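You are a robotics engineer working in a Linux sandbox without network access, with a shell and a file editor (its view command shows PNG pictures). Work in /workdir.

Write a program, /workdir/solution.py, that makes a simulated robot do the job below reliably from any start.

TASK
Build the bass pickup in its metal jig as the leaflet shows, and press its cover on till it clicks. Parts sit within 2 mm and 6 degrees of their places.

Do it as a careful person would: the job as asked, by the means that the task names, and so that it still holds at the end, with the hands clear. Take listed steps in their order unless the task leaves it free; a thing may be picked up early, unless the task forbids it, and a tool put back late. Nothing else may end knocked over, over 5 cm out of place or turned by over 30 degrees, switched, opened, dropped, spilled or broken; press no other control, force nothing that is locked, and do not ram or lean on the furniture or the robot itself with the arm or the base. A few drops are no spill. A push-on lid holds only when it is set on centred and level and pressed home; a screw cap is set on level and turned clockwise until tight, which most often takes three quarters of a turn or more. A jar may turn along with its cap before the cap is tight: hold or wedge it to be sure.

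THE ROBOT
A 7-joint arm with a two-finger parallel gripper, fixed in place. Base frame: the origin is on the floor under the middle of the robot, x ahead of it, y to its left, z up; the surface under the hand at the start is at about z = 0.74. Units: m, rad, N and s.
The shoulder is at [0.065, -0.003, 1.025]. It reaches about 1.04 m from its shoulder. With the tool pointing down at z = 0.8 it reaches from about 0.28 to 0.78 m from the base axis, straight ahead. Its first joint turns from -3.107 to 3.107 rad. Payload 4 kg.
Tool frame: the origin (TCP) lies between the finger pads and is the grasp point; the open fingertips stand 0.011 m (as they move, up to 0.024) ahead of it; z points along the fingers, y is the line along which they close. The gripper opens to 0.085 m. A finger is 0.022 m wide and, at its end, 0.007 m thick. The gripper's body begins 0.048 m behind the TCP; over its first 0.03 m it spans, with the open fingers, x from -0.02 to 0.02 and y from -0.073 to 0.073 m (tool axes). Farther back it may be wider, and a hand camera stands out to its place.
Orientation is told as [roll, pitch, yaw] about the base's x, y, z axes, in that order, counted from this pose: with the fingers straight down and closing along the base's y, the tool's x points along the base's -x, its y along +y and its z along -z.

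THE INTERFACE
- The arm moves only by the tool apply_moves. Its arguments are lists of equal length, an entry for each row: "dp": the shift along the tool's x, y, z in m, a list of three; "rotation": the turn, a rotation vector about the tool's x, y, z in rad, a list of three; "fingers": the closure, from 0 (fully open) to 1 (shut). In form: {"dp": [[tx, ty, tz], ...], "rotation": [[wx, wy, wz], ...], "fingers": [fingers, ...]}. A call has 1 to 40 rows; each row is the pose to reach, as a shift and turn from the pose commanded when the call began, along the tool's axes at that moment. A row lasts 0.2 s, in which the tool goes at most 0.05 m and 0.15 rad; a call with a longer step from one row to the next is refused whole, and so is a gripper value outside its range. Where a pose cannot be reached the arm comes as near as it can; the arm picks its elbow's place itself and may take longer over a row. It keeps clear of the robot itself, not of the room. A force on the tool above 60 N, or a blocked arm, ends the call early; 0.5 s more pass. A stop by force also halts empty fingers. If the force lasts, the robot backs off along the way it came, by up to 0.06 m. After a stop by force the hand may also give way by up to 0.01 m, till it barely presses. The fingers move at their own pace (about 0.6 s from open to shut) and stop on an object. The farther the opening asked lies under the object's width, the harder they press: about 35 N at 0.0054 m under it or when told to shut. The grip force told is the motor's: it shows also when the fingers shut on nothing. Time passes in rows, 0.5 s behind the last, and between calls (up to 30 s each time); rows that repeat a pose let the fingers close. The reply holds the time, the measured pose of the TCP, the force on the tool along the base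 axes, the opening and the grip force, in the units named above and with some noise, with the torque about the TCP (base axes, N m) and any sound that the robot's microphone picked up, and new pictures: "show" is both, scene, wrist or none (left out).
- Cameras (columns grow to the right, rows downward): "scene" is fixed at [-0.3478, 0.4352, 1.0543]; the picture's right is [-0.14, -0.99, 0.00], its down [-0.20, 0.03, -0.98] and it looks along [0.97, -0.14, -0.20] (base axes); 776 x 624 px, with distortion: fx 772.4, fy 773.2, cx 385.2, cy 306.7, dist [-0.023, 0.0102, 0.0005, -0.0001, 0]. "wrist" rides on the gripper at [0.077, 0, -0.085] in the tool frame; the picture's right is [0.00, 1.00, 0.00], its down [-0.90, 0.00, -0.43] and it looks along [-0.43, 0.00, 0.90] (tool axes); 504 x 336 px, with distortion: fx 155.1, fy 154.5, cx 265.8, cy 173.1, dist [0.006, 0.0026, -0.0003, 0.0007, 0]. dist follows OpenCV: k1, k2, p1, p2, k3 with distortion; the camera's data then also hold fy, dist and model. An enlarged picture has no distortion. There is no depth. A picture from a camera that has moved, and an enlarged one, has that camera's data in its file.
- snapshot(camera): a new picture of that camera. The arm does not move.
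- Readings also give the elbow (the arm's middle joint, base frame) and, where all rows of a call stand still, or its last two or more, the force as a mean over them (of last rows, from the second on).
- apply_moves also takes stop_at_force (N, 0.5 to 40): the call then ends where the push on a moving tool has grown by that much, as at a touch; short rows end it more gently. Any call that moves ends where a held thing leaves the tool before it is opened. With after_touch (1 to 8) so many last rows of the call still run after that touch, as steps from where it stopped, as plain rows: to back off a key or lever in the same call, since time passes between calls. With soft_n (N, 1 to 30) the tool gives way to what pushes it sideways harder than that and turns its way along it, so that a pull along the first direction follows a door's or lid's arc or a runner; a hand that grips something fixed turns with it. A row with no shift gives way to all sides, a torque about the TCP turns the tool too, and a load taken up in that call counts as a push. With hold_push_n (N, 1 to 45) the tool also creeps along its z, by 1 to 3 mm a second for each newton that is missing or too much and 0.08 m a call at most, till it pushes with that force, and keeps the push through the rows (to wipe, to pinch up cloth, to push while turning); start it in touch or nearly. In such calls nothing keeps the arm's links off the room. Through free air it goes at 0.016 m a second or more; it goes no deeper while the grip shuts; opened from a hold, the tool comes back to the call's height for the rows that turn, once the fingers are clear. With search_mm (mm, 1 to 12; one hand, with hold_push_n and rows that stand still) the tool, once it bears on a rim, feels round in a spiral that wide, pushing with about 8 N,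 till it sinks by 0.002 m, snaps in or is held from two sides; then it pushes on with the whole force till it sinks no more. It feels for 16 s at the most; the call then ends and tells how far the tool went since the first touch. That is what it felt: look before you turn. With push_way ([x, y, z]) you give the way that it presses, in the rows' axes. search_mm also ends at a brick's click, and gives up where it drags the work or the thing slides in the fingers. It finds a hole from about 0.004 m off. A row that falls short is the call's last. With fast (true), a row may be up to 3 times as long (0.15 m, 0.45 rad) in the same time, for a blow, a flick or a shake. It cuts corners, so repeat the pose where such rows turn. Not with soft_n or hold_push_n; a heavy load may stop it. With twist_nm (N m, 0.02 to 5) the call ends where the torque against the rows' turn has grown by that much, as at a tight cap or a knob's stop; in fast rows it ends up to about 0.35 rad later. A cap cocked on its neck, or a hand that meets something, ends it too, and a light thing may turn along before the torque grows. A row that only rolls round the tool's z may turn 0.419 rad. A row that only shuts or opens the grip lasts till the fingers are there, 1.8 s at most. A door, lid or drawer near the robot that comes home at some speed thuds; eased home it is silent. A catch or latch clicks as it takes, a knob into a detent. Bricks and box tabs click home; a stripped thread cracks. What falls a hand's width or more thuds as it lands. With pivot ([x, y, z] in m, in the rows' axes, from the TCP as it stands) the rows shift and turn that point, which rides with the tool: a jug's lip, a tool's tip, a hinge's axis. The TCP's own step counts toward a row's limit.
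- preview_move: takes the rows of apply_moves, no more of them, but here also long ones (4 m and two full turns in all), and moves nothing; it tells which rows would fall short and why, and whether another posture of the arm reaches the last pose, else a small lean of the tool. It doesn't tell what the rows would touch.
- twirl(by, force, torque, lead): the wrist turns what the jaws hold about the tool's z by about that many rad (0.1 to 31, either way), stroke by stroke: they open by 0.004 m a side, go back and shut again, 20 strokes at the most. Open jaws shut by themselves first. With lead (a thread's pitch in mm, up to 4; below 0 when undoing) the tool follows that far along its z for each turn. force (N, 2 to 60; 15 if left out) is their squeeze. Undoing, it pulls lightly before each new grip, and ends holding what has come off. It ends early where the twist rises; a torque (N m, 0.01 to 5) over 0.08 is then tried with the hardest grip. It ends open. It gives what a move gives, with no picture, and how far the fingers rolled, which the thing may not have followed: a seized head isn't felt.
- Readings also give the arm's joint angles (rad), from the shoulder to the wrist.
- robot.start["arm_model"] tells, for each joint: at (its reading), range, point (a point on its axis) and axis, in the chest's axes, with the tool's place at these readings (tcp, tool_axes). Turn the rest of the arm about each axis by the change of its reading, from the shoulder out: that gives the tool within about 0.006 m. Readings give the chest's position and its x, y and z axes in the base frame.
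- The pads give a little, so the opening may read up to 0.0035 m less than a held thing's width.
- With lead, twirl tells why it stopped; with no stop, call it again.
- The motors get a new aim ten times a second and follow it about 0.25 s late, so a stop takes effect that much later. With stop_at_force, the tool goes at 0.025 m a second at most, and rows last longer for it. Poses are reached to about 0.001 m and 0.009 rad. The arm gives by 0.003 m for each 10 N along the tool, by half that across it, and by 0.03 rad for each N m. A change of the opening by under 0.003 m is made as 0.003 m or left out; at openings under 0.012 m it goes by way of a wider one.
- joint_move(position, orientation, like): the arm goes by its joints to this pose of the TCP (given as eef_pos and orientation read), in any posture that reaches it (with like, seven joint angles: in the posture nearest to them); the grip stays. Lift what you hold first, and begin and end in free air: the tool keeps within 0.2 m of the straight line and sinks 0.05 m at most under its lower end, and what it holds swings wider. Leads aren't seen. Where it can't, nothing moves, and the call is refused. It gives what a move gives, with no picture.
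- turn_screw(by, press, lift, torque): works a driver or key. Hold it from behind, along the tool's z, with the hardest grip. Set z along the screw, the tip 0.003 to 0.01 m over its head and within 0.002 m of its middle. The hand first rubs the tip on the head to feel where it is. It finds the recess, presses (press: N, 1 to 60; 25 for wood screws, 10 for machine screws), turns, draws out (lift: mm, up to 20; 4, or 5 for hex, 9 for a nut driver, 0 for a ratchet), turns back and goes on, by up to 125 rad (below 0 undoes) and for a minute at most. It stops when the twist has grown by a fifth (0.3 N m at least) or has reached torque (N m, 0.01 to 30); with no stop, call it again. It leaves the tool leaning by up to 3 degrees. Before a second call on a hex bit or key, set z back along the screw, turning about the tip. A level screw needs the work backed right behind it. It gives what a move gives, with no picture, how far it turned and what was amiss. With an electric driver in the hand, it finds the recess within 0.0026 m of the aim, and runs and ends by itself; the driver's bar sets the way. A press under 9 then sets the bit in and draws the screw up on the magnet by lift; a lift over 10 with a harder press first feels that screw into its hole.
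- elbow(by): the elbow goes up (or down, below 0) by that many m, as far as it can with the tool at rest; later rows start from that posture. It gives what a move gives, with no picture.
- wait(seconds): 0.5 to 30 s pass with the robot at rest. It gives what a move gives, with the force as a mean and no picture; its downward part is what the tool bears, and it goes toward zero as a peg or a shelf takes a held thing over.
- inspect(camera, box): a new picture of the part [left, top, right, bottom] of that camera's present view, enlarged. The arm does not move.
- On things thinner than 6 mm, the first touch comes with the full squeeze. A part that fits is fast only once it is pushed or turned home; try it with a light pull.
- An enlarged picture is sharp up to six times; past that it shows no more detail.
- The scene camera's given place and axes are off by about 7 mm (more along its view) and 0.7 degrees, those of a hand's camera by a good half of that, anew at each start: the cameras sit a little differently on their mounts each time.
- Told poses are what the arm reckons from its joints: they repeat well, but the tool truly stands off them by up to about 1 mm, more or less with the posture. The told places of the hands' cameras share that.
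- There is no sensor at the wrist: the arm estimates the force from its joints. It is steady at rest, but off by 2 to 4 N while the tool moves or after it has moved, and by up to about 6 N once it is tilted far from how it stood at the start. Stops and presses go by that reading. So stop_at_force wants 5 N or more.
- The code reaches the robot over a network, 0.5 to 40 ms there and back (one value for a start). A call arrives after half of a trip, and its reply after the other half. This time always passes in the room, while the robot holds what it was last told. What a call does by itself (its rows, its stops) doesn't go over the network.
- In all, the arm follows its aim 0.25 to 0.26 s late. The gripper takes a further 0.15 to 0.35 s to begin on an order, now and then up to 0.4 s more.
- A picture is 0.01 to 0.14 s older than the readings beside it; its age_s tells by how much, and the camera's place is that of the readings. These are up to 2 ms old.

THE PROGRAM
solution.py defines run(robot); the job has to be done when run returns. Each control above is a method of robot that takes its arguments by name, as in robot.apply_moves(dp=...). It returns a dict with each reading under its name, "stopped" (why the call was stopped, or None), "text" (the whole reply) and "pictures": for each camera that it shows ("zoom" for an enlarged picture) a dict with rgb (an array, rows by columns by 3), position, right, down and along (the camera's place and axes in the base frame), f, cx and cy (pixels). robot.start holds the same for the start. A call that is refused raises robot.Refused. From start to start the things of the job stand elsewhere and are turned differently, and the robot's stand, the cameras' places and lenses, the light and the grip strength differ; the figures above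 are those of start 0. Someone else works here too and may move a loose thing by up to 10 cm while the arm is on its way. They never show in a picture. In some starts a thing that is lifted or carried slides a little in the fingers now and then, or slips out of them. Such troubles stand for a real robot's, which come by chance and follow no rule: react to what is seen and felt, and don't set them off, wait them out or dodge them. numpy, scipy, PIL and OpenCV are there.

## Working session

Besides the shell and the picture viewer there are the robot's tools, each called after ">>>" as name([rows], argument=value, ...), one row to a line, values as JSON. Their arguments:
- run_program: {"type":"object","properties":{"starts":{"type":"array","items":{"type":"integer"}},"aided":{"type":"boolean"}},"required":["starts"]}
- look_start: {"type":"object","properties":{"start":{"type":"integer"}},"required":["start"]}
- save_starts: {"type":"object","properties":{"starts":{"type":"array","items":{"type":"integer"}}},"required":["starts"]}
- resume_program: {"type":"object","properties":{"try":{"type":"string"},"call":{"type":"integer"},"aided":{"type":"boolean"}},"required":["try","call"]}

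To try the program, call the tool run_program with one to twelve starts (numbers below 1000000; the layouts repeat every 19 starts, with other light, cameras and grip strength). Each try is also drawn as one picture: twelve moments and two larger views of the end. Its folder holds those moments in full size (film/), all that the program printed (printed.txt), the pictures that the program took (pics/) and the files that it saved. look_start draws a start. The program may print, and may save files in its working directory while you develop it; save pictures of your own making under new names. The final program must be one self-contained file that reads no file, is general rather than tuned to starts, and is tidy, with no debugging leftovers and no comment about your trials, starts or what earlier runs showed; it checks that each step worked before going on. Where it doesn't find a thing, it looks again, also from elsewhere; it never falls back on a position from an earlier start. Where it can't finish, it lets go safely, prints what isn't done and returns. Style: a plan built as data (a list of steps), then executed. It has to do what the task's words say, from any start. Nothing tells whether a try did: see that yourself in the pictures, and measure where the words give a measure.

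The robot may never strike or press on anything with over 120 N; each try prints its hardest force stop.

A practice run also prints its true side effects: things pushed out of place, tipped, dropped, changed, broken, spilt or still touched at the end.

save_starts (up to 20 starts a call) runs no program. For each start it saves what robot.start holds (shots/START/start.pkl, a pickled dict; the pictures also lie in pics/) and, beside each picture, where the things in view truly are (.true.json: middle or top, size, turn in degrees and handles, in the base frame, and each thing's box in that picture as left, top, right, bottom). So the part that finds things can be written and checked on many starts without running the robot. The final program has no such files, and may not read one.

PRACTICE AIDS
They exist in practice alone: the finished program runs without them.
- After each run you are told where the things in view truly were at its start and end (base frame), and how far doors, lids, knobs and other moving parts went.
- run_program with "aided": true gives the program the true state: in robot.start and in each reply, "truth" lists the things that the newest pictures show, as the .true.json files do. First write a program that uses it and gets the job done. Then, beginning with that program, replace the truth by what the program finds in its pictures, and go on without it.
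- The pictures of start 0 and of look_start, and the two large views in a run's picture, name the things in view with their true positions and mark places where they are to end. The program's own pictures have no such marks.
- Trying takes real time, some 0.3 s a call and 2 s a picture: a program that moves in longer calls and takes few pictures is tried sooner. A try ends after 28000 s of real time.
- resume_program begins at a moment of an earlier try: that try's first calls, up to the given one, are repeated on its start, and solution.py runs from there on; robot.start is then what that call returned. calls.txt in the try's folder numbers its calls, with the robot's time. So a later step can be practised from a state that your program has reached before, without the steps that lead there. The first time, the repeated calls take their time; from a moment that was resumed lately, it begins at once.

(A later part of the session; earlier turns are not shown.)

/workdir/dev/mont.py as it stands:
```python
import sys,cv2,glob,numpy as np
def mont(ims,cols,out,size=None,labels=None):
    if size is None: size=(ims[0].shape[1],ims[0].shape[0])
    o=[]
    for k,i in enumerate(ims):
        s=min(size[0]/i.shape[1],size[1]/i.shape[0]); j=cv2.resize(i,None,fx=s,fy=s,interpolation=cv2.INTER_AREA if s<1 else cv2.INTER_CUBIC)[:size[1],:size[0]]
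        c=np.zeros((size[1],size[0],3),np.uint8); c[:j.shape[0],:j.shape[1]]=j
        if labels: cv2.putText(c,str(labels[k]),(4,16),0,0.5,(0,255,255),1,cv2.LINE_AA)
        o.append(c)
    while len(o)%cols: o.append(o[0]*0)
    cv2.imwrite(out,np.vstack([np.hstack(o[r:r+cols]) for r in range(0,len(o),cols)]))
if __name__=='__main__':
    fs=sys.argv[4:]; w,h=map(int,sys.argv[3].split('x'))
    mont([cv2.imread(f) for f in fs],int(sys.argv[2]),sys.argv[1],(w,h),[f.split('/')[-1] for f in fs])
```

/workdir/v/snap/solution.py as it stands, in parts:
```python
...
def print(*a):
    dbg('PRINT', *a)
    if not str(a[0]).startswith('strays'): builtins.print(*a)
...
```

```bash
cd /workdir && sed -n 1500,1800p solution.py
```

```text
                      if thing.shape is BLOCK or not any(gone(picture, self.mat, thing) for picture in pictures)]
        part = find_perched(pictures, self.mat, lost.shape.kind, self.standing())
        for picture in pictures:
            self.notice(picture, [part] if part else [])
        if part and sum(apart(tool, part.pose) < 0.015 for tool in self.failed) < 3:
            grasp = self.grasp_for(part)
            if grasp:
                self.astray.append(part)
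                self.pick(grasp)
                self.astray.clear()

    def pick(self, grasp):
        self.failed.append(grasp.tool)
        self.travel(grasp.tool, grasp.opening)
        self.go(grasp.thing.above(0.026) @ grasp.tool, stride=0.012)
        if self.lower_to(grasp.tool) > 2 * MM:
            raise Trouble(f"the fingers met something over the {grasp.thing.shape.name}")
        grasp.grip = frame(to_vector(inv(self.arm.pose) @ grasp.tool)[:3] * [1, 0, 1]) @ grasp.grip
        self.arm.set_opening(0)
        if abs(self.arm.opening - grasp.width) > 3.5 * MM:
            self.arm.set_opening(grasp.opening)
            raise Trouble(f"the fingers did not close on the {grasp.thing.shape.name}")
        self.failed.pop()
        self.held = grasp
        self.loose = [thing for thing in self.loose if thing is not grasp.thing]
        self.lift()

    def slide(self, push):
        self.failed.append(push.tool)
        self.travel(push.tool, push.opening)
        if self.lower_to(push.tool) > 2 * MM:
            raise Trouble(f"the fingers met something beside the {push.thing.shape.name}")
        self.arm.move(push.shift @ push.tool, stride=0.004, stop_at_force=10)
        push.thing.pose = frame((*(self.arm.pose - push.tool)[:2, 3], 0)) @ push.thing.pose
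        self.go(frame(-4 * MM * push.shift[:3, 3] / norm(push.shift[:3, 3])) @ self.arm.pose, stride=0.004)
        self.lift()

    def measure_grip(self, picture):
        """Finds how the part now sits in the fingers."""
        pose, quality = fit_held(picture, self.in_hand())
        if quality < 0.3:
            raise Trouble(f"the {self.held.shape.name} cannot be made out in the fingers")
        self.held.grip = inv(picture.tool) @ pose

    def free_spot(self):
        """The nearest pose on the mat where the held part can be put down and, if possible, be taken in a good way."""
        around, shape, free = skins(self.standing()), self.held.shape, []
        spots = [self.mat.at(x, y) @ spin(yaw * DEG) for x in np.arange(-0.26, 0.27, 0.02)
                 for y in np.arange(0.05, 0.3, 0.02) for yaw in range(0, 360, 45)]
        for spot in sorted(spots, key=lambda spot: apart(spot, self.arm.pose) + 0.02 * self.turn_to(spot)):
            part, tool = Thing(shape, spot), spot @ inv(self.held.grip)
            if (reachable(tool, ROLL_LIMIT - 0.4) and part.gap(around) > 0.02
                    and hand_gap(hand_boxes(self.held.width + 8 * MM), tool, around) > 8 * MM
                    and self.leeway([tool, tool @ BACK_OFF, self.lifted(tool @ BACK_OFF)]) > 0.015):
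                if (self.grasp_for(part, ceiling=3 if shape is shape.kind else NOT_RIGHTING)
                        and self.leeway(between(self.lifted(self.arm.aim), self.lifted(tool), 0.02)) > 0):
                    return spot
                free.append(spot)
        if not free:
            raise Trouble("there is no free spot on the mat")
        return free[0]

    def turn_to(self, spot):
        return abs(posture(spot @ inv(self.held.grip))[5] - posture(self.arm.aim)[5])

    def put_aside(self):
        """Puts the held part down on the mat, with the hand leaning against it as when it was taken."""
        if not self.held:
            return
        spot = self.free_spot()
        self.travel(spot @ inv(self.held.grip))
        self.go(rise(0.03) @ spot @ inv(self.held.grip), stride=0.012)
        self.lower_to(rise(-MM) @ spot @ inv(self.held.grip))
        self.loose.append(Thing(self.held.shape, spot))
        self.release(8 * MM)
        self.go(self.arm.aim @ BACK_OFF, stride=0.005)
        self.lift()

    def release(self, spare):
        width, self.held = self.held.width, None
        self.arm.set_opening(width + spare)

    # ------------------------------------------------------------ setting parts in

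    def register(self, picture, seat, part):
        """Finds the guiding part in a picture, and gives the seat's pose on it."""
        guide = self.built[seat.guide]
        blockers = [part] + [thing for thing in self.built.values() if thing is not guide]
        landmarks = guide.shape.edges
        if guide.shape is BASEPLATE:
            landmarks = np.vstack([landmarks, carry_edges(inv(guide.pose) @ self.jig.pose, JIG.edges)])
        guess = best_guess(picture, landmarks, shifted(guide.pose, 2.5 * MM, 0.5 * MM), 0.3 * MM, blockers)
        pose, quality = fit([picture], guide.shape.edges, guess, slack(0.7, 0.7, 0.1, 0, 0, 0.4), FINE, blockers)
        return seat.on(pose if quality > 0.3 else guide.pose)

    def release_height(self, grasp):
        """How near its seat the fingers can bring a part in this grasp; None if that is not well within its guide."""
        tool = self.seat.on(self.built[self.seat.guide].pose) @ inv(grasp.grip)
        boxes = np.vstack([hand_boxes(grasp.width), hand_boxes(grasp.width + RELEASE)])
        around = skins(self.built.values())
        if grasp.square and slant(tool) < 14 * DEG and self.leeway([tool, rise(0.03) @ tool]) > 0:
            for height in np.arange(0, (self.seat.lead_in - 1.9) * MM, 0.5 * MM):
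                if hand_gap(boxes, rise(height) @ tool, around) > 0.35 * MM:
                    return height
        return None

    def line_up(self, seat):
        """Brings the held part to just above its guide, as the pictures show both. Gives the seat's pose."""
        goal = seat.on(self.built[seat.guide].pose)
        self.travel(goal @ inv(self.held.grip))
        for look in range(4):
            mouth = Thing(seat.shape, rise(seat.lead_in * MM - seat.shape.size[2] / 2) @ goal)
            picture = self.arm.look(np.vstack([self.in_hand().corners(0.004), mouth.corners(seat.surround)]))
            self.measure_grip(picture)
            goal = self.register(picture, seat, self.in_hand())
            if look and apart(goal, self.in_hand().pose) < 1.2 * MM:
                break
            self.go(rise((seat.lead_in + 2.5) * MM) @ goal @ inv(self.held.grip), stride=0.008)
        return goal

    def centre(self, seat):
        """Shares out the play that the held part has between the jig's rails."""
        for _ in range(3):
            picture = self.arm.look(self.in_hand().corners(seat.surround))
            self.measure_grip(picture)
            miss = (self.register(picture, seat, self.in_hand()) - self.in_hand().pose)[:2, 3]
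            if not 0.3 * MM < norm(miss) < 2 * MM:
                break
            self.arm.move(frame((*miss, 0)) @ self.arm.aim, in_touch=True)
            self.mind_grip()

    def insert(self, seat):
        goal = self.line_up(seat)
        height, tool = self.release_height(self.held), goal @ inv(self.held.grip)
        if height is None:
            raise Trouble(f"{seat.name} has shifted too far in the fingers")
        for level in sorted({max(height, (seat.lead_in - 3.5) * MM), height}, reverse=True):
            short = self.lower_to(rise(level) @ tool)
            if short > HELD_UP:
                self.arm.feel_for_hole()
                self.mind_grip()
                break
        if self.arm.pose[2, 3] - tool[2, 3] > height + HELD_UP or apart(self.arm.pose, tool) > 4 * MM:
            raise Trouble(f"{seat.name} does not go in")
        if self.built[seat.guide] is self.jig:
            self.centre(seat)
        self.dropped = Thing(seat.shape, goal)
        self.release(RELEASE)
        self.go(rise(seat.shape.size[2] + 0.004) @ self.arm.aim, stride=0.008)

    def check_seated(self, seat):
        """Gives the part as it sits, if the picture and a touch agree that it is in its seat."""
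        part = Thing(seat.shape, seat.on(self.built[seat.guide].pose))
        self.dropped, self.astray = None, [part]
        picture = self.arm.look(part.corners(seat.surround))
        goal = self.register(picture, seat, part)
        if seat.shape is POLE:
            pose, quality = pole_fit(picture, goal, slack(0.3, 0.3, 1, 0, 0, 0), [self.built[seat.guide]])
            pose = frame(pose[:3, 3] - goal[:3, 3]) @ goal
        else:
            pose, quality = fit([picture], seat.shape.edges, goal, slack(1, 1, 2, 3, 2, 2), COARSE[1:])
        off = to_vector(inv(goal) @ pose)
        in_place = norm(off[:2]) < 1.8 * MM and abs(off[2]) < 2.2 * MM and norm(off[3:]) < 2.2 * DEG
        if seat.shape is not POLE and not (quality > 0.3 and in_place):
            raise Trouble(f"{seat.name} is not seen in its seat")
        if seat.shape not in (BASEPLATE, COVER) and abs(self.touch(goal @ rise(seat.shape.size[2]))) > SEATED_WITHIN:
            raise Trouble(f"{seat.name} is not felt in its seat")
        self.astray.clear()
        return Thing(seat.shape, part.pose @ frame((*off[:2], 0), (0, 0, off[5])))

    def get_good_grip(self, seat):
        """Gets a part for the seat into the hand, by way of the mat if the first grasp does not serve."""
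        for _ in range(8):
            if self.held and self.held.shape is seat.shape and self.serves(self.held):
                return
            self.put_aside()
            if self.astray:
                self.retrieve(self.astray.pop())
            else:
                self.fetch(seat.shape)
        raise Trouble(f"the hand gets no good grip on {seat.name}")

    def set_in(self, seat):
        self.seat, goal = seat, seat.on(self.built[seat.guide].pose)
        if not (self.dropped and apart(self.dropped.pose, goal) < 4 * MM):
            self.dropped = None
            self.get_good_grip(seat)
            self.insert(seat)
        self.built[seat.name] = self.check_seated(seat)

    def press_home(self, seat):
        """Presses on the middle of the cover, harder and harder, till it clicks."""
        if seat.name not in self.built:
            self.set_in(seat)
        tool = fingertips_on(self.built[seat.name].top)
        self.arm.set_opening(0)
        self.lower_to(rise(3 * MM) @ tool)
        self.arm.heard.clear()
        idle, give = self.arm.force, np.zeros(3)
        for depth in np.arange(0, 0.04, 2 * MM):
            push = self.arm.force - idle
            if self.arm.heard or self.arm.stopped or push[2] > 32:
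                break
            give[:2] += 0.3 * MM * push[:2] * (norm(push[:2]) > 1.5)    # so that the cover is not dragged sideways
            self.arm.move(frame(give - [0, 0, depth]) @ tool, stride=MM, in_touch=True)
        self.arm.move(rise(MM) @ self.arm.pose, stride=0.004, in_touch=True)
        self.go(rise(0.02) @ tool, stride=0.008)
        if not any("snap" in sound or "click" in sound for sound in self.arm.heard):
            self.astray = [self.built.pop(seat.name)]
            raise Trouble("the cover has not clicked")

    def withdraw(self):
        self.travel(self.station(0, 0.1, -90), FULL_OPENING)

    def recover(self):
        """Gets the hand back into free air after a trouble."""
        if self.room:
            self.lift()

    def let_go(self):
        """Leaves the work with an empty hand."""
        if self.room:
            self.put_aside()
            self.withdraw()


# ---------------------------------------------------------------- the plan

@dataclass
class Step:
    says: str
    action: object
    arguments: tuple = ()
    tries: int = 8


def make_plan():
    """The leaflet's steps. Each bobbin's poles go in from right to left, so that none hides the next hole."""
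    seats = [Seat("the baseplate", BASEPLATE, "the jig", (0, 0, JIG_TOP + 0.6), 4.5),
             Seat("the ferrite bar", BAR, "the baseplate", (0, 0, 2), 4, surround=0.024),
             Seat("the rear bobbin", BOBBIN, "the baseplate", (0, ROW, 10), 12),
             Seat("the front bobbin", BOBBIN, "the baseplate", (0, -ROW, 10), 12)]
    seats += [Seat(f"pole {number} of {bobbin.name}", POLE, bobbin.name, (x, 0, -7.5), 19.5)
              for bobbin in seats[2:] for number, x in enumerate(reversed(COLUMNS), 1)]
    cover = Seat("the cover", COVER, "the jig", (0, 0, JIG_TOP + 4.6), 20)
    return ([Step("find the jig and the parts", Builder.survey, tries=3)]
            + [Step(f"set in {seat.name}", Builder.set_in, (seat,)) for seat in seats + [cover]]
            + [Step("press the cover till it clicks", Builder.press_home, (cover,)),
               Step("take the hand away", Builder.withdraw)])


def carry_out(step, builder, troubles):
    for attempt in range(step.tries):
        try:
            if attempt:
                builder.recover()
            step.action(builder, *step.arguments)
            return True
        except troubles as trouble:
            print(f"Trying to {step.says}: {trouble}.")
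    return False


def run(robot):
    builder, plan, troubles = Builder(robot), make_plan(), (Trouble, robot.Refused, ValueError)
    for index, step in enumerate(plan):
        if not carry_out(step, builder, troubles):
            carry_out(Step("let go safely", Builder.let_go, tries=3), builder, troubles)
            print("Not done: " + "; ".join(left.says for left in plan[index:]) + ".")
            return
    print("The pickup is built and its cover has clicked.")
```

```bash
cd /workdir && awk 'length>120' solution.py | wc -l; python3 -m pyflakes solution.py 2>&1 | head; grep -n -i -E "dbg|debug|truth|open\(|pickle|start [0-9]|run [0-9]" solution.py; python3 - <<'E'
import ast,re
src=open('solution.py').read()
t=ast.parse(src)
names=set()
for n in ast.walk(t):
    if isinstance(n,(ast.FunctionDef,ast.ClassDef)): names.add(n.name)
for n in t.body:
    if isinstance(n,ast.Assign):
        for x in ast.walk(n.targets[0]):
            if isinstance(x,ast.Name): names.add(x.id)
for n in sorted(names):
    if len(re.findall(r'\b'+n+r'\b',src))<2: print('unused',n)
E
cp solution.py dev/final_032.py
```

```text
0
python3.13: No module named pyflakes
unused run
```

>>> run_program(starts=[67,68,69,70,71,72,73,74,75,84])

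```text
start 67: the program ran to its end; ended at 621 s after 384 calls; force stops 0; side effects: none; picture: runs/032_start67/film.png
truly, at the start (base frame, m): brass baseplate middle [0.462, 0.631, 0.751], turned 144.0 degrees; grey ferrite bar middle [0.36, 0.722, 0.744], turned 178.0 degrees; wound bobbin middle [0.315, 0.636, 0.746], turned 74.0 degrees; wound bobbin middle [0.195, 0.594, 0.746], turned -131.0 degrees; steel pole piece middle [0.414, 0.413, 0.751], turned 31.0 degrees; steel pole piece middle [0.586, 0.467, 0.751], turned 40.0 degrees; steel pole piece middle [0.519, 0.567, 0.751], turned -94.0 degrees; steel pole piece middle [0.29, 0.363, 0.751], turned 56.0 degrees; steel pole piece middle [0.522, 0.335, 0.751], turned -87.0 degrees; steel pole piece middle [0.241, 0.449, 0.751], turned -81.0 degrees; steel pole piece middle [0.4, 0.353, 0.751], turned -63.0 degrees; cream bass pickup cover middle [0.34, 0.455, 0.751], turned -94.0 degrees; hand brush middle [0.049, 0.735, 0.889], turned -43.0 degrees
truly, at the end (base frame, m): brass baseplate middle [0.433, 0.547, 0.769], turned 135.0 degrees; wound bobbin middle [0.441, 0.555, 0.775], turned 135.0 degrees; wound bobbin middle [0.425, 0.54, 0.775], turned -45.0 degrees; steel pole piece middle [0.434, 0.562, 0.772], turned 30.0 degrees; steel pole piece middle [0.448, 0.549, 0.772], turned 38.0 degrees; steel pole piece middle [0.419, 0.546, 0.772], turned -58.0 degrees; steel pole piece middle [0.461, 0.535, 0.772], turned 62.0 degrees; steel pole piece middle [0.446, 0.519, 0.772], turned -88.0 degrees; steel pole piece middle [0.405, 0.56, 0.772], turned -94.0 degrees; steel pole piece middle [0.421, 0.575, 0.772], turned -90.0 degrees; steel pole piece middle [0.432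, 0.533, 0.772], turned -96.0 degrees; cream bass pickup cover middle [0.433, 0.547, 0.772], turned -45.0 degrees; pole block middle [0.5, 0.395, 0.748], turned -45.0 degrees; bass pickup leaflet middle [0.587, 0.727, 0.873], turned -44.0 degrees
The pickup is built and its cover has clicked.

start 68: the program ran to its end; ended at 499 s after 331 calls; force stops 0; side effects: none; picture: runs/032_start68/film.png
truly, at the start (base frame, m): grey ferrite bar middle [0.268, 0.37, 0.744], turned 148.0 degrees; wound bobbin middle [0.378, 0.508, 0.746], turned 144.0 degrees; wound bobbin middle [0.146, 0.456, 0.746], turned -81.0 degrees; steel pole piece middle [0.326, 0.608, 0.751], turned 151.0 degrees; steel pole piece middle [0.16, 0.342, 0.751], turned 118.0 degrees; steel pole piece middle [0.285, 0.167, 0.751], turned 64.0 degrees; steel pole piece middle [0.471, 0.251, 0.751], turned -148.0 degrees; steel pole piece middle [0.292, 0.313, 0.751], turned 68.0 degrees; steel pole piece middle [0.437, 0.433, 0.751], turned -121.0 degrees; steel pole piece middle [0.246, 0.304, 0.751], turned -167.0 degrees; steel pole piece middle [0.396, 0.391, 0.751], turned -86.0 degrees; cream bass pickup cover middle [0.48, 0.398, 0.751], turned 50.0 degrees; hand brush middle [-0.057, 0.629, 0.889], turned -43.0 degrees
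truly, at the end (base frame, m): brass baseplate middle [0.327, 0.441, 0.769], turned -45.0 degrees; wound bobbin middle [0.335, 0.449, 0.775], turned 135.0 degrees; wound bobbin middle [0.32, 0.434, 0.775], turned -45.0 degrees; steel pole piece middle [0.326, 0.427, 0.772], turned 153.0 degrees; steel pole piece middle [0.342, 0.443, 0.772], turned 120.0 degrees; steel pole piece middle [0.328, 0.456, 0.772], turned 58.0 degrees; steel pole piece middle [0.315, 0.47, 0.772], turned -148.0 degrees; steel pole piece middle [0.355, 0.429, 0.772], turned 63.0 degrees; steel pole piece middle [0.313, 0.441, 0.772], turned -121.0 degrees; steel pole piece middle [0.34, 0.414, 0.772], turned 179.0 degrees; steel pole piece middle [0.299, 0.454, 0.772], turned -88.0 degrees; cream bass pickup cover middle [0.327, 0.441, 0.772], turned 135.0 degrees; pole block middle [0.394, 0.289, 0.748], turned -45.0 degrees
The pickup is built and its cover has clicked.

start 69: the program ran to its end; ended at 523 s after 350 calls; force stops 0; side effects: none; picture: runs/032_start69/film.png
truly, at the start (base frame, m): brass baseplate middle [0.367, 0.631, 0.751], turned 22.0 degrees; grey ferrite bar middle [0.365, 0.332, 0.744], turned 121.0 degrees; wound bobbin middle [0.333, 0.457, 0.746], turned 150.0 degrees; wound bobbin middle [0.261, 0.389, 0.746], turned -67.0 degrees; steel pole piece middle [0.425, 0.546, 0.751], turned 135.0 degrees; steel pole piece middle [0.689, 0.371, 0.751], turned 77.0 degrees; steel pole piece middle [0.589, 0.386, 0.751], turned 34.0 degrees; steel pole piece middle [0.515, 0.523, 0.751], turned -2.0 degrees; steel pole piece middle [0.413, 0.355, 0.751], turned 59.0 degrees; steel pole piece middle [0.439, 0.301, 0.751], turned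 65.0 degrees; steel pole piece middle [0.611, 0.487, 0.751], turned -43.0 degrees; steel pole piece middle [0.445, 0.181, 0.751], turned 123.0 degrees; cream bass pickup cover middle [0.604, 0.199, 0.751], turned 87.0 degrees; pole block middle [0.536, 0.289, 0.748], turned -45.0 degrees
truly, at the end (base frame, m): brass baseplate middle [0.469, 0.441, 0.769], turned 135.0 degrees; wound bobbin middle [0.461, 0.434, 0.775], turned 135.0 degrees; wound bobbin middle [0.477, 0.449, 0.775], turned -45.0 degrees; steel pole piece middle [0.481, 0.413, 0.772], turned 149.0 degrees; steel pole piece middle [0.454, 0.44, 0.772], turned 51.0 degrees; steel pole piece middle [0.47, 0.456, 0.772], turned 26.0 degrees; steel pole piece middle [0.457, 0.47, 0.772], turned -6.0 degrees; steel pole piece middle [0.497, 0.429, 0.772], turned 61.0 degrees; steel pole piece middle [0.484, 0.443, 0.772], turned 58.0 degrees; steel pole piece middle [0.441, 0.454, 0.772], turned -90.0 degrees; steel pole piece middle [0.468, 0.427, 0.772], turned 121.0 degrees; cream bass pickup cover middle [0.469, 0.441, 0.772], turned 135.0 degrees; pole block middle [0.536, 0.289, 0.748], turned -45.0 degrees; bass pickup leaflet middle [0.694, 0.587, 0.873], turned -43.0 degrees
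Trying to set in the rear bobbin: the bobbin left the fingers.
The pickup is built and its cover has clicked.

start 70: the program ran to its end; ended at 637 s after 377 calls; force stops 0; side effects: none; picture: runs/032_start70/film.png
truly, at the start (base frame, m): brass baseplate middle [0.317, 0.767, 0.751], turned -143.0 degrees; grey ferrite bar middle [0.238, 0.448, 0.744], turned -59.0 degrees; wound bobbin middle [0.203, 0.561, 0.746], turned 49.0 degrees; wound bobbin middle [0.484, 0.581, 0.746], turned -178.0 degrees; steel pole piece middle [0.583, 0.488, 0.751], turned -14.0 degrees; steel pole piece middle [0.532, 0.443, 0.751], turned -62.0 degrees; steel pole piece middle [0.143, 0.567, 0.751], turned -126.0 degrees; steel pole piece middle [0.412, 0.247, 0.751], turned 0.0 degrees; steel pole piece middle [0.535, 0.539, 0.751], turned 89.0 degrees; steel pole piece middle [0.385, 0.662, 0.751], turned 104.0 degrees; steel pole piece middle [0.336, 0.62, 0.751], turned -111.0 degrees; steel pole piece middle [0.295, 0.596, 0.751], turned -13.0 degrees; cream bass pickup cover middle [0.314, 0.385, 0.751], turned 26.0 degrees; hand brush middle [0.014, 0.7, 0.889], turned -43.0 degrees; pole block middle [0.465, 0.359, 0.748], turned -45.0 degrees
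truly, at the end (base frame, m): brass baseplate middle [0.398, 0.512, 0.769], turned 135.0 degrees; wound bobbin middle [0.406, 0.52, 0.775], turned 135.0 degrees; wound bobbin middle [0.39, 0.504, 0.775], turned 135.0 degrees; steel pole piece middle [0.41, 0.484, 0.772], turned 1.0 degrees; steel pole piece middle [0.399, 0.527, 0.772], turned -65.0 degrees; steel pole piece middle [0.37, 0.525, 0.772], turned 38.0 degrees; steel pole piece middle [0.413, 0.513, 0.772], turned -4.0 degrees; steel pole piece middle [0.397, 0.498, 0.772], turned 108.0 degrees; steel pole piece middle [0.383, 0.511, 0.772], turned 114.0 degrees; steel pole piece middle [0.426, 0.5, 0.772], turned -119.0 degrees; steel pole piece middle [0.385, 0.54, 0.772], turned -3.0 degrees; cream bass pickup cover middle [0.398, 0.512, 0.772], turned 135.0 degrees; pole block middle [0.465, 0.359, 0.748], turned -45.0 degrees
The pickup is built and its cover has clicked.

start 71: the program ran to its end; ended at 9 s after 9 calls; force stops 0; side effects: none; picture: runs/032_start71/film.png
truly, at the start (base frame, m): brass baseplate middle [0.266, 0.312, 0.751], turned 73.0 degrees; grey ferrite bar middle [0.456, 0.53, 0.744], turned -142.0 degrees; wound bobbin middle [0.202, 0.558, 0.746], turned 92.0 degrees; steel pole piece middle [0.342, 0.202, 0.751], turned -80.0 degrees; steel pole piece middle [0.225, 0.383, 0.751], turned -113.0 degrees; steel pole piece middle [0.616, 0.28, 0.751], turned 173.0 degrees; steel pole piece middle [0.626, 0.326, 0.751], turned -64.0 degrees; steel pole piece middle [0.202, 0.477, 0.751], turned -53.0 degrees; steel pole piece middle [0.357, 0.349, 0.751], turned 83.0 degrees; steel pole piece middle [0.529, 0.455, 0.751], turned 123.0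 degrees; steel pole piece middle [0.324, 0.413, 0.751], turned 26.0 degrees; cream bass pickup cover middle [0.522, 0.213, 0.751], turned 145.0 degrees
truly, at the end (base frame, m): brass baseplate middle [0.266, 0.312, 0.751], turned 73.0 degrees; grey ferrite bar middle [0.456, 0.53, 0.744], turned -142.0 degrees; wound bobbin middle [0.259, 0.638, 0.746], turned 36.0 degrees; wound bobbin middle [0.202, 0.558, 0.746], turned 92.0 degrees; steel pole piece middle [0.342, 0.202, 0.751], turned -80.0 degrees; steel pole piece middle [0.225, 0.383, 0.751], turned -113.0 degrees; steel pole piece middle [0.616, 0.28, 0.751], turned 173.0 degrees; steel pole piece middle [0.626, 0.326, 0.751], turned -64.0 degrees; steel pole piece middle [0.202, 0.477, 0.751], turned -53.0 degrees; steel pole piece middle [0.357, 0.349, 0.751], turned 83.0 degrees; steel pole piece middle [0.529, 0.455, 0.751], turned 123.0 degrees; steel pole piece middle [0.324, 0.413, 0.751], turned 26.0 degrees; cream bass pickup cover middle [0.522, 0.213, 0.751], turned 145.0 degrees; pole block middle [0.43, 0.324, 0.748], turned -45.0 degrees
Trying to find the jig and the parts: the arm fell short of its aim (stopped in row 4: the arm was blocked (upper arm on something outside); the commanded pose is now the measured one).
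Trying to find the jig and the parts: the arm fell short of its aim (stopped in row 4: the arm was blocked (upper arm on something outside); the commanded pose is now the measured one).
Trying to find the jig and the parts: the arm fell short of its aim (stopped in row 3: the arm was blocked (upper arm on something outside); the commanded pose is now the measured one).
Not done: find the jig and the parts; set in the baseplate; set in the ferrite bar; set in the rear bobbin; set in the front bobbin; set in pole 1 of the rear bobbin; set in pole 2 of the rear bobbin; set in pole 3 of the rear bobbin; set in pole 4 of the rear bobbin; set in pole 1 of the front bobbin; set in pole 2 of the front bobbin; set in pole 3 of the front bobbin; set in pole 4 of the front bobbin; set in the cover; press the cover till it clicks; take the hand away.

start 72: the program ran to its end; ended at 574 s after 346 calls; force stops 0; side effects: none; picture: runs/032_start72/film.png
truly, at the start (base frame, m): brass baseplate middle [0.367, 0.475, 0.751], turned -156.0 degrees; grey ferrite bar middle [0.393, 0.168, 0.744], turned -6.0 degrees; wound bobbin middle [0.346, 0.608, 0.746], turned -82.0 degrees; wound bobbin middle [0.364, 0.294, 0.746], turned 138.0 degrees; steel pole piece middle [0.446, 0.239, 0.751], turned 154.0 degrees; steel pole piece middle [0.255, 0.378, 0.751], turned -158.0 degrees; steel pole piece middle [0.537, 0.33, 0.751], turned 111.0 degrees; steel pole piece middle [0.476, 0.074, 0.751], turned 168.0 degrees; steel pole piece middle [0.358, 0.368, 0.751], turned 156.0 degrees; steel pole piece middle [0.429, 0.212, 0.751], turned -37.0 degrees; steel pole piece middle [0.309, 0.37, 0.751], turned -107.0 degrees; steel pole piece middle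 [0.444, 0.285, 0.751], turned -100.0 degrees; cream bass pickup cover middle [0.657, 0.147, 0.751], turned 38.0 degrees; hand brush middle [0.085, 0.558, 0.889], turned -43.0 degrees; maple blank middle [0.073, 0.809, 0.862], turned -45.0 degrees; black test lead middle [0.201, 0.824, 0.855]
truly, at the end (base frame, m): brass baseplate middle [0.469, 0.371, 0.769], turned -45.0 degrees; wound bobbin middle [0.461, 0.363, 0.775], turned 135.0 degrees; wound bobbin middle [0.476, 0.378, 0.775], turned 135.0 degrees; steel pole piece middle [0.467, 0.356, 0.772], turned 151.0 degrees; steel pole piece middle [0.454, 0.37, 0.772], turned -76.0 degrees; steel pole piece middle [0.44, 0.383, 0.772], turned 120.0 degrees; steel pole piece middle [0.497, 0.358, 0.772], turned 176.0 degrees; steel pole piece middle [0.47, 0.385, 0.772], turned 154.0 degrees; steel pole piece middle [0.481, 0.343, 0.772], turned 0.0 degrees; steel pole piece middle [0.483, 0.371, 0.772], turned -117.0 degrees; steel pole piece middle [0.456, 0.398, 0.772], turned -100.0 degrees; cream bass pickup cover middle [0.469, 0.371, 0.772], turned 135.0 degrees; pole block middle [0.536, 0.218, 0.748], turned -45.0 degrees; bass pickup leaflet middle [0.71, 0.489, 0.873], turned -57.0 degrees
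The pickup is built and its cover has clicked.

start 73: the program ran to its end; ended at 977 s after 527 calls; force stops 0; side effects: none; picture: runs/032_start73/film.png
truly, at the start (base frame, m): brass baseplate middle [0.338, 0.609, 0.751], turned 15.0 degrees; grey ferrite bar middle [0.271, 0.47, 0.744], turned 26.0 degrees; wound bobbin middle [0.206, 0.586, 0.746], turned -150.0 degrees; wound bobbin middle [0.362, 0.329, 0.746], turned -121.0 degrees; steel pole piece middle [0.56, 0.593, 0.751], turned 7.0 degrees; steel pole piece middle [0.218, 0.536, 0.751], turned 170.0 degrees; steel pole piece middle [0.678, 0.331, 0.751], turned 6.0 degrees; steel pole piece middle [0.464, 0.409, 0.751], turned 25.0 degrees; steel pole piece middle [0.645, 0.358, 0.751], turned 57.0 degrees; steel pole piece middle [0.556, 0.545, 0.751], turned -143.0 degrees; steel pole piece middle [0.649, 0.5, 0.751], turned 65.0 degrees; steel pole piece middle [0.383, 0.422, 0.751], turned -62.0 degrees; cream bass pickup cover middle [0.605, 0.465, 0.751], turned -36.0 degrees; hand brush middle [0.085, 0.7, 0.889], turned -43.0 degrees
truly, at the end (base frame, m): brass baseplate middle [0.469, 0.511, 0.769], turned -45.0 degrees; wound bobbin middle [0.462, 0.504, 0.775], turned -45.0 degrees; wound bobbin middle [0.477, 0.519, 0.775], turned -45.0 degrees; steel pole piece middle [0.441, 0.524, 0.772], turned -17.0 degrees; steel pole piece middle [0.455, 0.511, 0.772], turned -30.0 degrees; steel pole piece middle [0.484, 0.513, 0.772], turned -2.0 degrees; steel pole piece middle [0.497, 0.499, 0.772], turned 32.0 degrees; steel pole piece middle [0.457, 0.54, 0.772], turned 56.0 degrees; steel pole piece middle [0.482, 0.483, 0.772], turned -176.0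 degrees; steel pole piece middle [0.468, 0.497, 0.772], turned 61.0 degrees; steel pole piece middle [0.47, 0.526, 0.772], turned -60.0 degrees; cream bass pickup cover middle [0.469, 0.511, 0.772], turned -45.0 degrees; pole block middle [0.536, 0.359, 0.748], turned -45.0 degrees; bass pickup leaflet middle [0.666, 0.674, 0.873], turned -47.0 degrees
Trying to set in the ferrite bar: the fingers did not close on the ferrite bar.
Trying to set in pole 2 of the front bobbin: the pole piece left the fingers.
Trying to set in pole 2 of the front bobbin: the pole piece left the fingers.
Trying to set in pole 4 of the front bobbin: the pole piece left the fingers.
Trying to set in pole 4 of the front bobbin: the pole piece left the fingers.
The pickup is built and its cover has clicked.

start 74: the program ran to its end; ended at 7 s after 9 calls; force stops 0; side effects: none; picture: runs/032_start74/film.png
truly, at the start (base frame, m): brass baseplate middle [0.375, 0.309, 0.751], turned -148.0 degrees; grey ferrite bar middle [0.266, 0.391, 0.744], turned -38.0 degrees; wound bobbin middle [0.456, 0.223, 0.746], turned 48.0 degrees; steel pole piece middle [0.49, 0.308, 0.751], turned 144.0 degrees; steel pole piece middle [0.3, 0.413, 0.751], turned 58.0 degrees; steel pole piece middle [0.61, 0.312, 0.751], turned 92.0 degrees; steel pole piece middle [0.654, 0.373, 0.751], turned 23.0 degrees; steel pole piece middle [0.669, 0.181, 0.751], turned 48.0 degrees; steel pole piece middle [0.617, 0.375, 0.751], turned -175.0 degrees; steel pole piece middle [0.5, 0.14, 0.751], turned 60.0 degrees; steel pole piece middle [0.747, 0.2, 0.751], turned -68.0 degrees; cream bass pickup cover middle [0.7, 0.101, 0.751], turned -124.0 degrees; pole block middle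 [0.607, 0.218, 0.748], turned -45.0 degrees
truly, at the end (base frame, m): brass baseplate middle [0.375, 0.309, 0.751], turned -148.0 degrees; grey ferrite bar middle [0.266, 0.391, 0.744], turned -38.0 degrees; wound bobbin middle [0.456, 0.223, 0.746], turned 48.0 degrees; wound bobbin middle [0.34, 0.514, 0.746], turned -148.0 degrees; steel pole piece middle [0.49, 0.308, 0.751], turned 144.0 degrees; steel pole piece middle [0.3, 0.413, 0.751], turned 58.0 degrees; steel pole piece middle [0.61, 0.312, 0.751], turned 92.0 degrees; steel pole piece middle [0.654, 0.373, 0.751], turned 23.0 degrees; steel pole piece middle [0.669, 0.181, 0.751], turned 48.0 degrees; steel pole piece middle [0.617, 0.375, 0.751], turned -175.0 degrees; steel pole piece middle [0.5, 0.14, 0.751], turned 60.0 degrees; steel pole piece middle [0.747, 0.2, 0.751], turned -68.0 degrees; cream bass pickup cover middle [0.7, 0.101, 0.751], turned -124.0 degrees; pole block middle [0.607, 0.218, 0.748], turned -45.0 degrees
Trying to find the jig and the parts: the arm fell short of its aim (it was not stopped).
Trying to find the jig and the parts: the arm fell short of its aim (it was not stopped).
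Trying to find the jig and the parts: the arm fell short of its aim (it was not stopped).
Not done: find the jig and the parts; set in the baseplate; set in the ferrite bar; set in the rear bobbin; set in the front bobbin; set in pole 1 of the rear bobbin; set in pole 2 of the rear bobbin; set in pole 3 of the rear bobbin; set in pole 4 of the rear bobbin; set in pole 1 of the front bobbin; set in pole 2 of the front bobbin; set in pole 3 of the front bobbin; set in pole 4 of the front bobbin; set in the cover; press the cover till it clicks; take the hand away.

start 75: the program ran to its end; ended at 530 s after 345 calls; force stops 0; side effects: none; picture: runs/032_start75/film.png
truly, at the start (base frame, m): brass baseplate middle [0.538, 0.592, 0.751], turned 142.0 degrees; grey ferrite bar middle [0.333, 0.387, 0.744], turned -47.0 degrees; wound bobbin middle [0.25, 0.447, 0.746], turned -26.0 degrees; wound bobbin middle [0.318, 0.598, 0.746], turned -59.0 degrees; steel pole piece middle [0.696, 0.27, 0.751], turned 41.0 degrees; steel pole piece middle [0.653, 0.432, 0.751], turned 22.0 degrees; steel pole piece middle [0.595, 0.525, 0.751], turned 114.0 degrees; steel pole piece middle [0.662, 0.373, 0.751], turned -76.0 degrees; steel pole piece middle [0.355, 0.409, 0.751], turned -130.0 degrees; steel pole piece middle [0.423, 0.358, 0.751], turned 18.0 degrees; steel pole piece middle [0.458, 0.567, 0.751], turned 73.0 degrees; steel pole piece middle [0.412, 0.291, 0.751], turned 121.0 degrees; cream bass pickup cover middle [0.49, 0.212, 0.751], turned 159.0 degrees; hand brush middle [0.12, 0.665, 0.889], turned -43.0 degrees
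truly, at the end (base frame, m): brass baseplate middle [0.504, 0.476, 0.769], turned 135.0 degrees; wound bobbin middle [0.512, 0.484, 0.775], turned 135.0 degrees; wound bobbin middle [0.496, 0.469, 0.775], turned 135.0 degrees; steel pole piece middle [0.492, 0.504, 0.772], turned 52.0 degrees; steel pole piece middle [0.489, 0.475, 0.772], turned 4.0 degrees; steel pole piece middle [0.476, 0.489, 0.772], turned -172.0 degrees; steel pole piece middle [0.503, 0.462, 0.772], turned -4.0 degrees; steel pole piece middle [0.516, 0.449, 0.772], turned -116.0 degrees; steel pole piece middle [0.519, 0.478, 0.772], turned 22.0 degrees; steel pole piece middle [0.505, 0.491, 0.772], turned 86.0 degrees; steel pole piece middle [0.532, 0.464, 0.772], turned 122.0 degrees; cream bass pickup cover middle [0.504, 0.476, 0.772], turned 135.0 degrees; pole block middle [0.571, 0.324, 0.748], turned -45.0 degrees
The pickup is built and its cover has clicked.

start 84: the program ran to its end; ended at 657 s after 368 calls; force stops 0; side effects: none; picture: runs/032_start84/film.png
truly, at the start (base frame, m): brass baseplate middle [0.294, 0.336, 0.751], turned 50.0 degrees; grey ferrite bar middle [0.557, 0.418, 0.744], turned 169.0 degrees; wound bobbin middle [0.249, 0.52, 0.746], turned 25.0 degrees; steel pole piece middle [0.122, 0.454, 0.751], turned 45.0 degrees; steel pole piece middle [0.489, 0.323, 0.751], turned 166.0 degrees; steel pole piece middle [0.415, 0.303, 0.751], turned -18.0 degrees; steel pole piece middle [0.603, 0.389, 0.751], turned 157.0 degrees; steel pole piece middle [0.306, 0.427, 0.751], turned -118.0 degrees; steel pole piece middle [0.326, 0.471, 0.751], turned -1.0 degrees; steel pole piece middle [0.658, 0.206, 0.751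], turned 71.0 degrees; steel pole piece middle [0.379, 0.53, 0.751], turned 122.0 degrees; cream bass pickup cover middle [0.354, 0.228, 0.751], turned 140.0 degrees; pole block middle [0.501, 0.253, 0.748], turned -45.0 degrees
truly, at the end (base frame, m): brass baseplate middle [0.433, 0.406, 0.769], turned 136.0 degrees; wound bobbin middle [0.426, 0.398, 0.775], turned 136.0 degrees; wound bobbin middle [0.441, 0.413, 0.775], turned 136.0 degrees; steel pole piece middle [0.405, 0.417, 0.772], turned 179.0 degrees; steel pole piece middle [0.434, 0.42, 0.772], turned 172.0 degrees; steel pole piece middle [0.42, 0.433, 0.772], turned -26.0 degrees; steel pole piece middle [0.461, 0.394, 0.772], turned 150.0 degrees; steel pole piece middle [0.448, 0.407, 0.772], turned -121.0 degrees; steel pole piece middle [0.433, 0.391, 0.772], turned 2.0 degrees; steel pole piece middle [0.446, 0.378, 0.772], turned 67.0 degrees; steel pole piece middle [0.419, 0.404, 0.772], turned 60.0 degrees; cream bass pickup cover middle [0.433, 0.406, 0.772], turned 135.0 degrees; pole block middle [0.501, 0.253, 0.748], turned -45.0 degrees
The pickup is built and its cover has clicked.
```

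```bash
cd /workdir; for s in 71 74; do echo == $s; ls runs/032_start$s runs/032_start$s/pics; cat runs/032_start$s/calls.txt | cut -c1-400; done
```

```text
== 71
runs/032_start71:
calls.txt
film
film.png
pics
printed.txt
solution.py

runs/032_start71/pics:
000_scene.json
000_scene.png
000_wrist.json
000_wrist.png
002_zoom.json
002_zoom.png
005_zoom.json
005_zoom.png
009_zoom.json
009_zoom.png
1 1.2 s apply_moves
2 1.2 s inspect
3 3.3 s apply_moves
4 4.2 s apply_moves
5 4.2 s inspect
6 6.6 s apply_moves
7 7.5 s apply_moves
8 7.5 s inspect
9 9.3 s apply_moves
== 74
runs/032_start74:
calls.txt
film
film.png
pics
printed.txt
solution.py

runs/032_start74/pics:
000_scene.json
000_scene.png
000_wrist.json
000_wrist.png
002_zoom.json
002_zoom.png
005_zoom.json
005_zoom.png
009_zoom.json
009_zoom.png
1 1.4 s apply_moves
2 1.4 s inspect
3 3.9 s apply_moves
4 4.8 s apply_moves
5 4.8 s inspect
6 5.6 s apply_moves
7 6.5 s apply_moves
8 6.5 s inspect
9 7.3 s apply_moves
```

View /workdir/runs/032_start71/film.png

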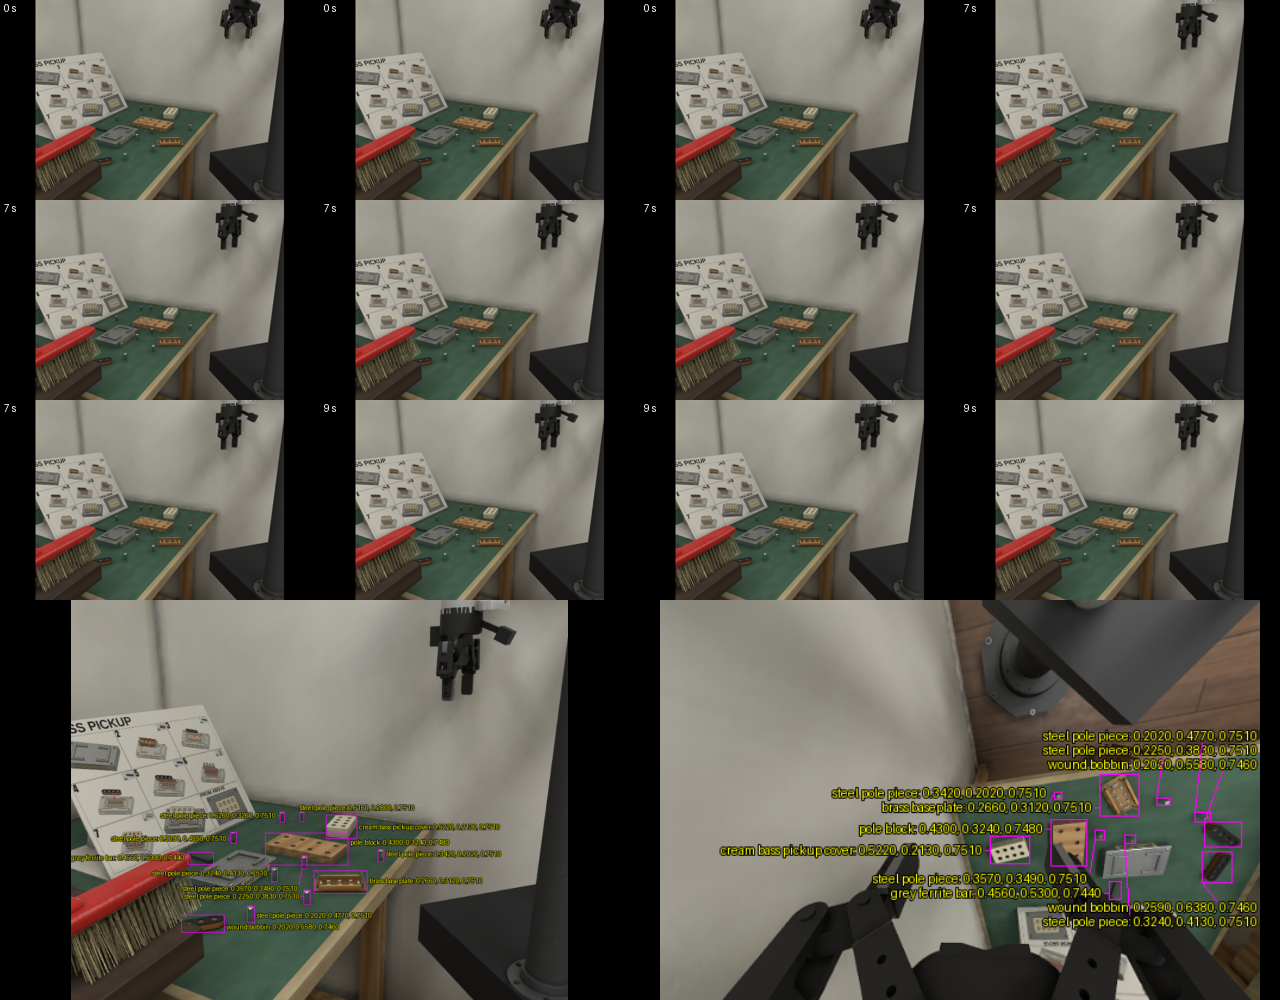

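View /workdir/runs/032_start74/film.png

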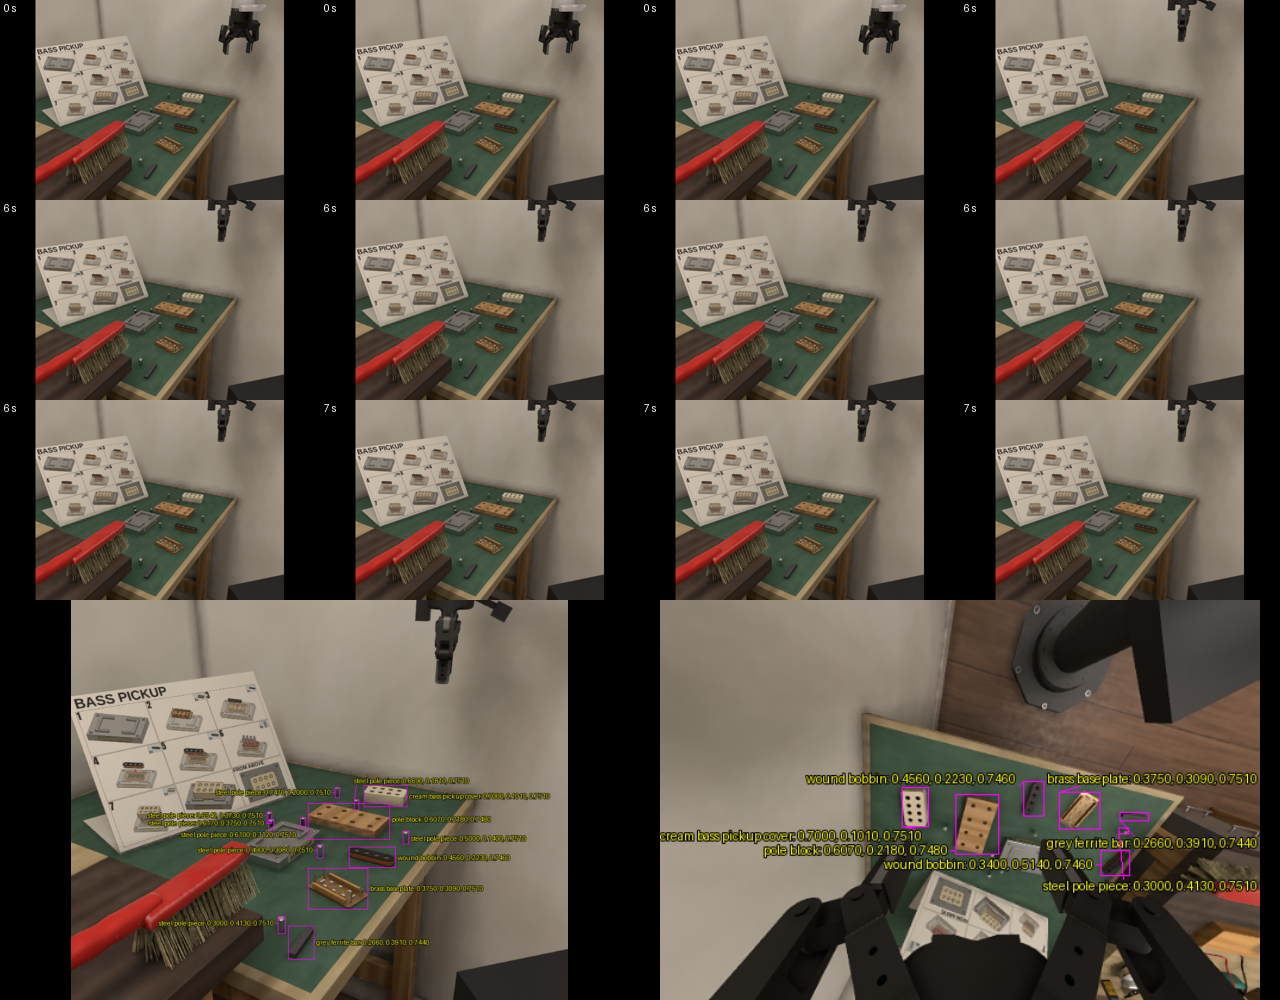

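```bash
cd /workdir && cat dev/pics.py; cat runs/032_start71/pics/002_zoom.json; echo; cat runs/032_start74/pics/002_zoom.json; ls dev shots | head -150 | tr '\n' ' '
```

```text
import sys,glob
sys.path.insert(0,'/workdir/dev')
from mont import *
# usage: pics.py run:n,n,... [cols]
ims=[];lab=[]
for a in sys.argv[1:]:
    run,ns=a.split(':'); F=sorted(glob.glob(f'/workdir/runs/{run}/pics/*_zoom.png'),key=lambda f:int(f.split('/')[-1].split('_')[0]))
    for n in ns.split(','):
        ims.append(cv2.imread(F[int(n)-1])); lab.append(f'{run} p{n}')
mont(ims,min(len(ims),3 if len(ims)<=9 else 4),'/workdir/v/a.png',(504,336) if len(ims)<=9 else (420,280),lab)
{"position": [0.3001, -0.0023, 1.1347], "right": [0.0011, 1.0, 0.0001], "down": [0.9029, -0.001, 0.43], "along": [0.43, -0.0003, -0.9029], "f": 154.2, "cx": 260.9, "cy": 170.5, "age_s": 0.054}
{"position": [0.4671, -0.0017, 1.1347], "right": [-0.001, 1.0, -0.0009], "down": [0.9016, 0.0013, 0.4326], "along": [0.4326, -0.0003, -0.9016], "f": 154.2, "cx": 260.9, "cy": 170.5, "age_s": 0.03}dev: build.sh core0.py cv.py dbg.py e1.py e2.py e3.py e4.py ed.py final_032.py fits.pkl h1.pkl h1.py h2.py h3.py lay.py leaf.py lg.sh lg2.sh lib0.py lw.py m1.py m2.py mont.py off.py p1.py p2.py p3.py p4.py p5.py p6.py p7.py p8.py pics.py pl.py q1.py q2.pkl q2.py q3.py q4.py q5.py r1.py r2.py r3.py r4.py r5.py r6.py rp.py rp2.py sl.py solution_015.py src src_015 src_020 src_024 src_026 src_028 src_029 src_030 src_v0 t1.py t10.py t11.py t2.py t3.py t4.py t5.py t6.py t6h.py t7.py t7b.py t8.py t9.py t_ik.py tm.py u1.py u2.py u3.py u4.py u5.py v1.py v2.py v3.py v4.py v5.py v6.py w1.py w2.py w3.py w4.py w5.py w6.py w7.py w8.py w9.py x1.py x2.py x3.py x4.py x_chaos.py x_collect.py x_ik.py x_push.py x_tumble.py y1.py y2.py y3.py y4.py y5.py y6.py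 y7.py y8.py y9.py z1.py  shots: 0 1 10 11 12 13 14 15 16 17 18 2 3 4 5 6 7 8 9 
```

```bash
cd /workdir && python3 dev/pics.py 032_start71:1,2,3 032_start74:1,2,3 && cat dev/off.py dev/mont.py && for s in 71 74; do cat runs/032_start$s/pics/000_wrist.json; echo; done
```

```text
import numpy as np,cv2,pickle,json,glob,sys
sys.path.insert(0,'/workdir/dev')
from mont import mont
from scipy.spatial.transform import Rotation as Rot
def CR(p): return np.array([p['right'],p['down'],p['along']]).T
def proj(p,X):
    q=(np.asarray(X)-p['position'])@CR(p); z=np.maximum(q[...,2],1e-6); x=q[...,0]/z; y=q[...,1]/z
    if 'dist' in p:
        k1,k2,p1,p2,k3=p['dist']; r=x*x+y*y; g=1+k1*r+k2*r*r
        x,y=x*g+2*p1*x*y+p2*(r+2*x*x), y*g+p1*(r+2*y*y)+2*p2*x*y
    return np.stack([p['cx']+p['f']*x,p['cy']+p.get('fy',p['f'])*y],-1)
def ortho(p,c,yaw,w,h,res,z):
    u=np.array([np.cos(yaw),np.sin(yaw),0]); v=np.array([-u[1],u[0],0])
    a,b=np.meshgrid((np.arange(int(w/res))+.5)*res-w/2,h/2-(np.arange(int(h/res))+.5)*res)
    X=np.array([c[0],c[1],z])+a[...,None]*u+b[...,None]*v
    m=proj(p,X).astype(np.float32)
    return cv2.remap(p['rgb'],m[...,0],m[...,1],cv2.INTER_CUBIC)
import sys,cv2,glob,numpy as np
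def mont(ims,cols,out,size=None,labels=None):
    if size is None: size=(ims[0].shape[1],ims[0].shape[0])
    o=[]
    for k,i in enumerate(ims):
        s=min(size[0]/i.shape[1],size[1]/i.shape[0]); j=cv2.resize(i,None,fx=s,fy=s,interpolation=cv2.INTER_AREA if s<1 else cv2.INTER_CUBIC)[:size[1],:size[0]]
        c=np.zeros((size[1],size[0],3),np.uint8); c[:j.shape[0],:j.shape[1]]=j
        if labels: cv2.putText(c,str(labels[k]),(4,16),0,0.5,(0,255,255),1,cv2.LINE_AA)
        o.append(c)
    while len(o)%cols: o.append(o[0]*0)
    cv2.imwrite(out,np.vstack([np.hstack(o[r:r+cols]) for r in range(0,len(o),cols)]))
if __name__=='__main__':
    fs=sys.argv[4:]; w,h=map(int,sys.argv[3].split('x'))
    mont([cv2.imread(f) for f in fs],int(sys.argv[2]),sys.argv[1],(w,h),[f.split('/')[-1] for f in fs])
{"position": [0.2996, -0.0027, 1.1727], "right": [0.0009, 1.0, 0.0003], "down": [0.9027, -0.0008, 0.4303], "along": [0.4303, -0.0002, -0.9027], "f": 155.1, "cx": 265.8, "cy": 173.1, "fy": 154.5, "dist": [0.006, 0.0026, -0.0003, 0.0007, 0], "model": "radial", "age_s": 0.045}
{"position": [0.4673, -0.0018, 1.0744], "right": [-0.0012, 1.0, -0.0007], "down": [0.902, 0.0013, 0.4318], "along": [0.4318, -0.0002, -0.902], "f": 155.1, "cx": 265.8, "cy": 173.1, "fy": 154.5, "dist": [0.006, 0.0026, -0.0003, 0.0007, 0], "model": "radial", "age_s": 0.031}
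```

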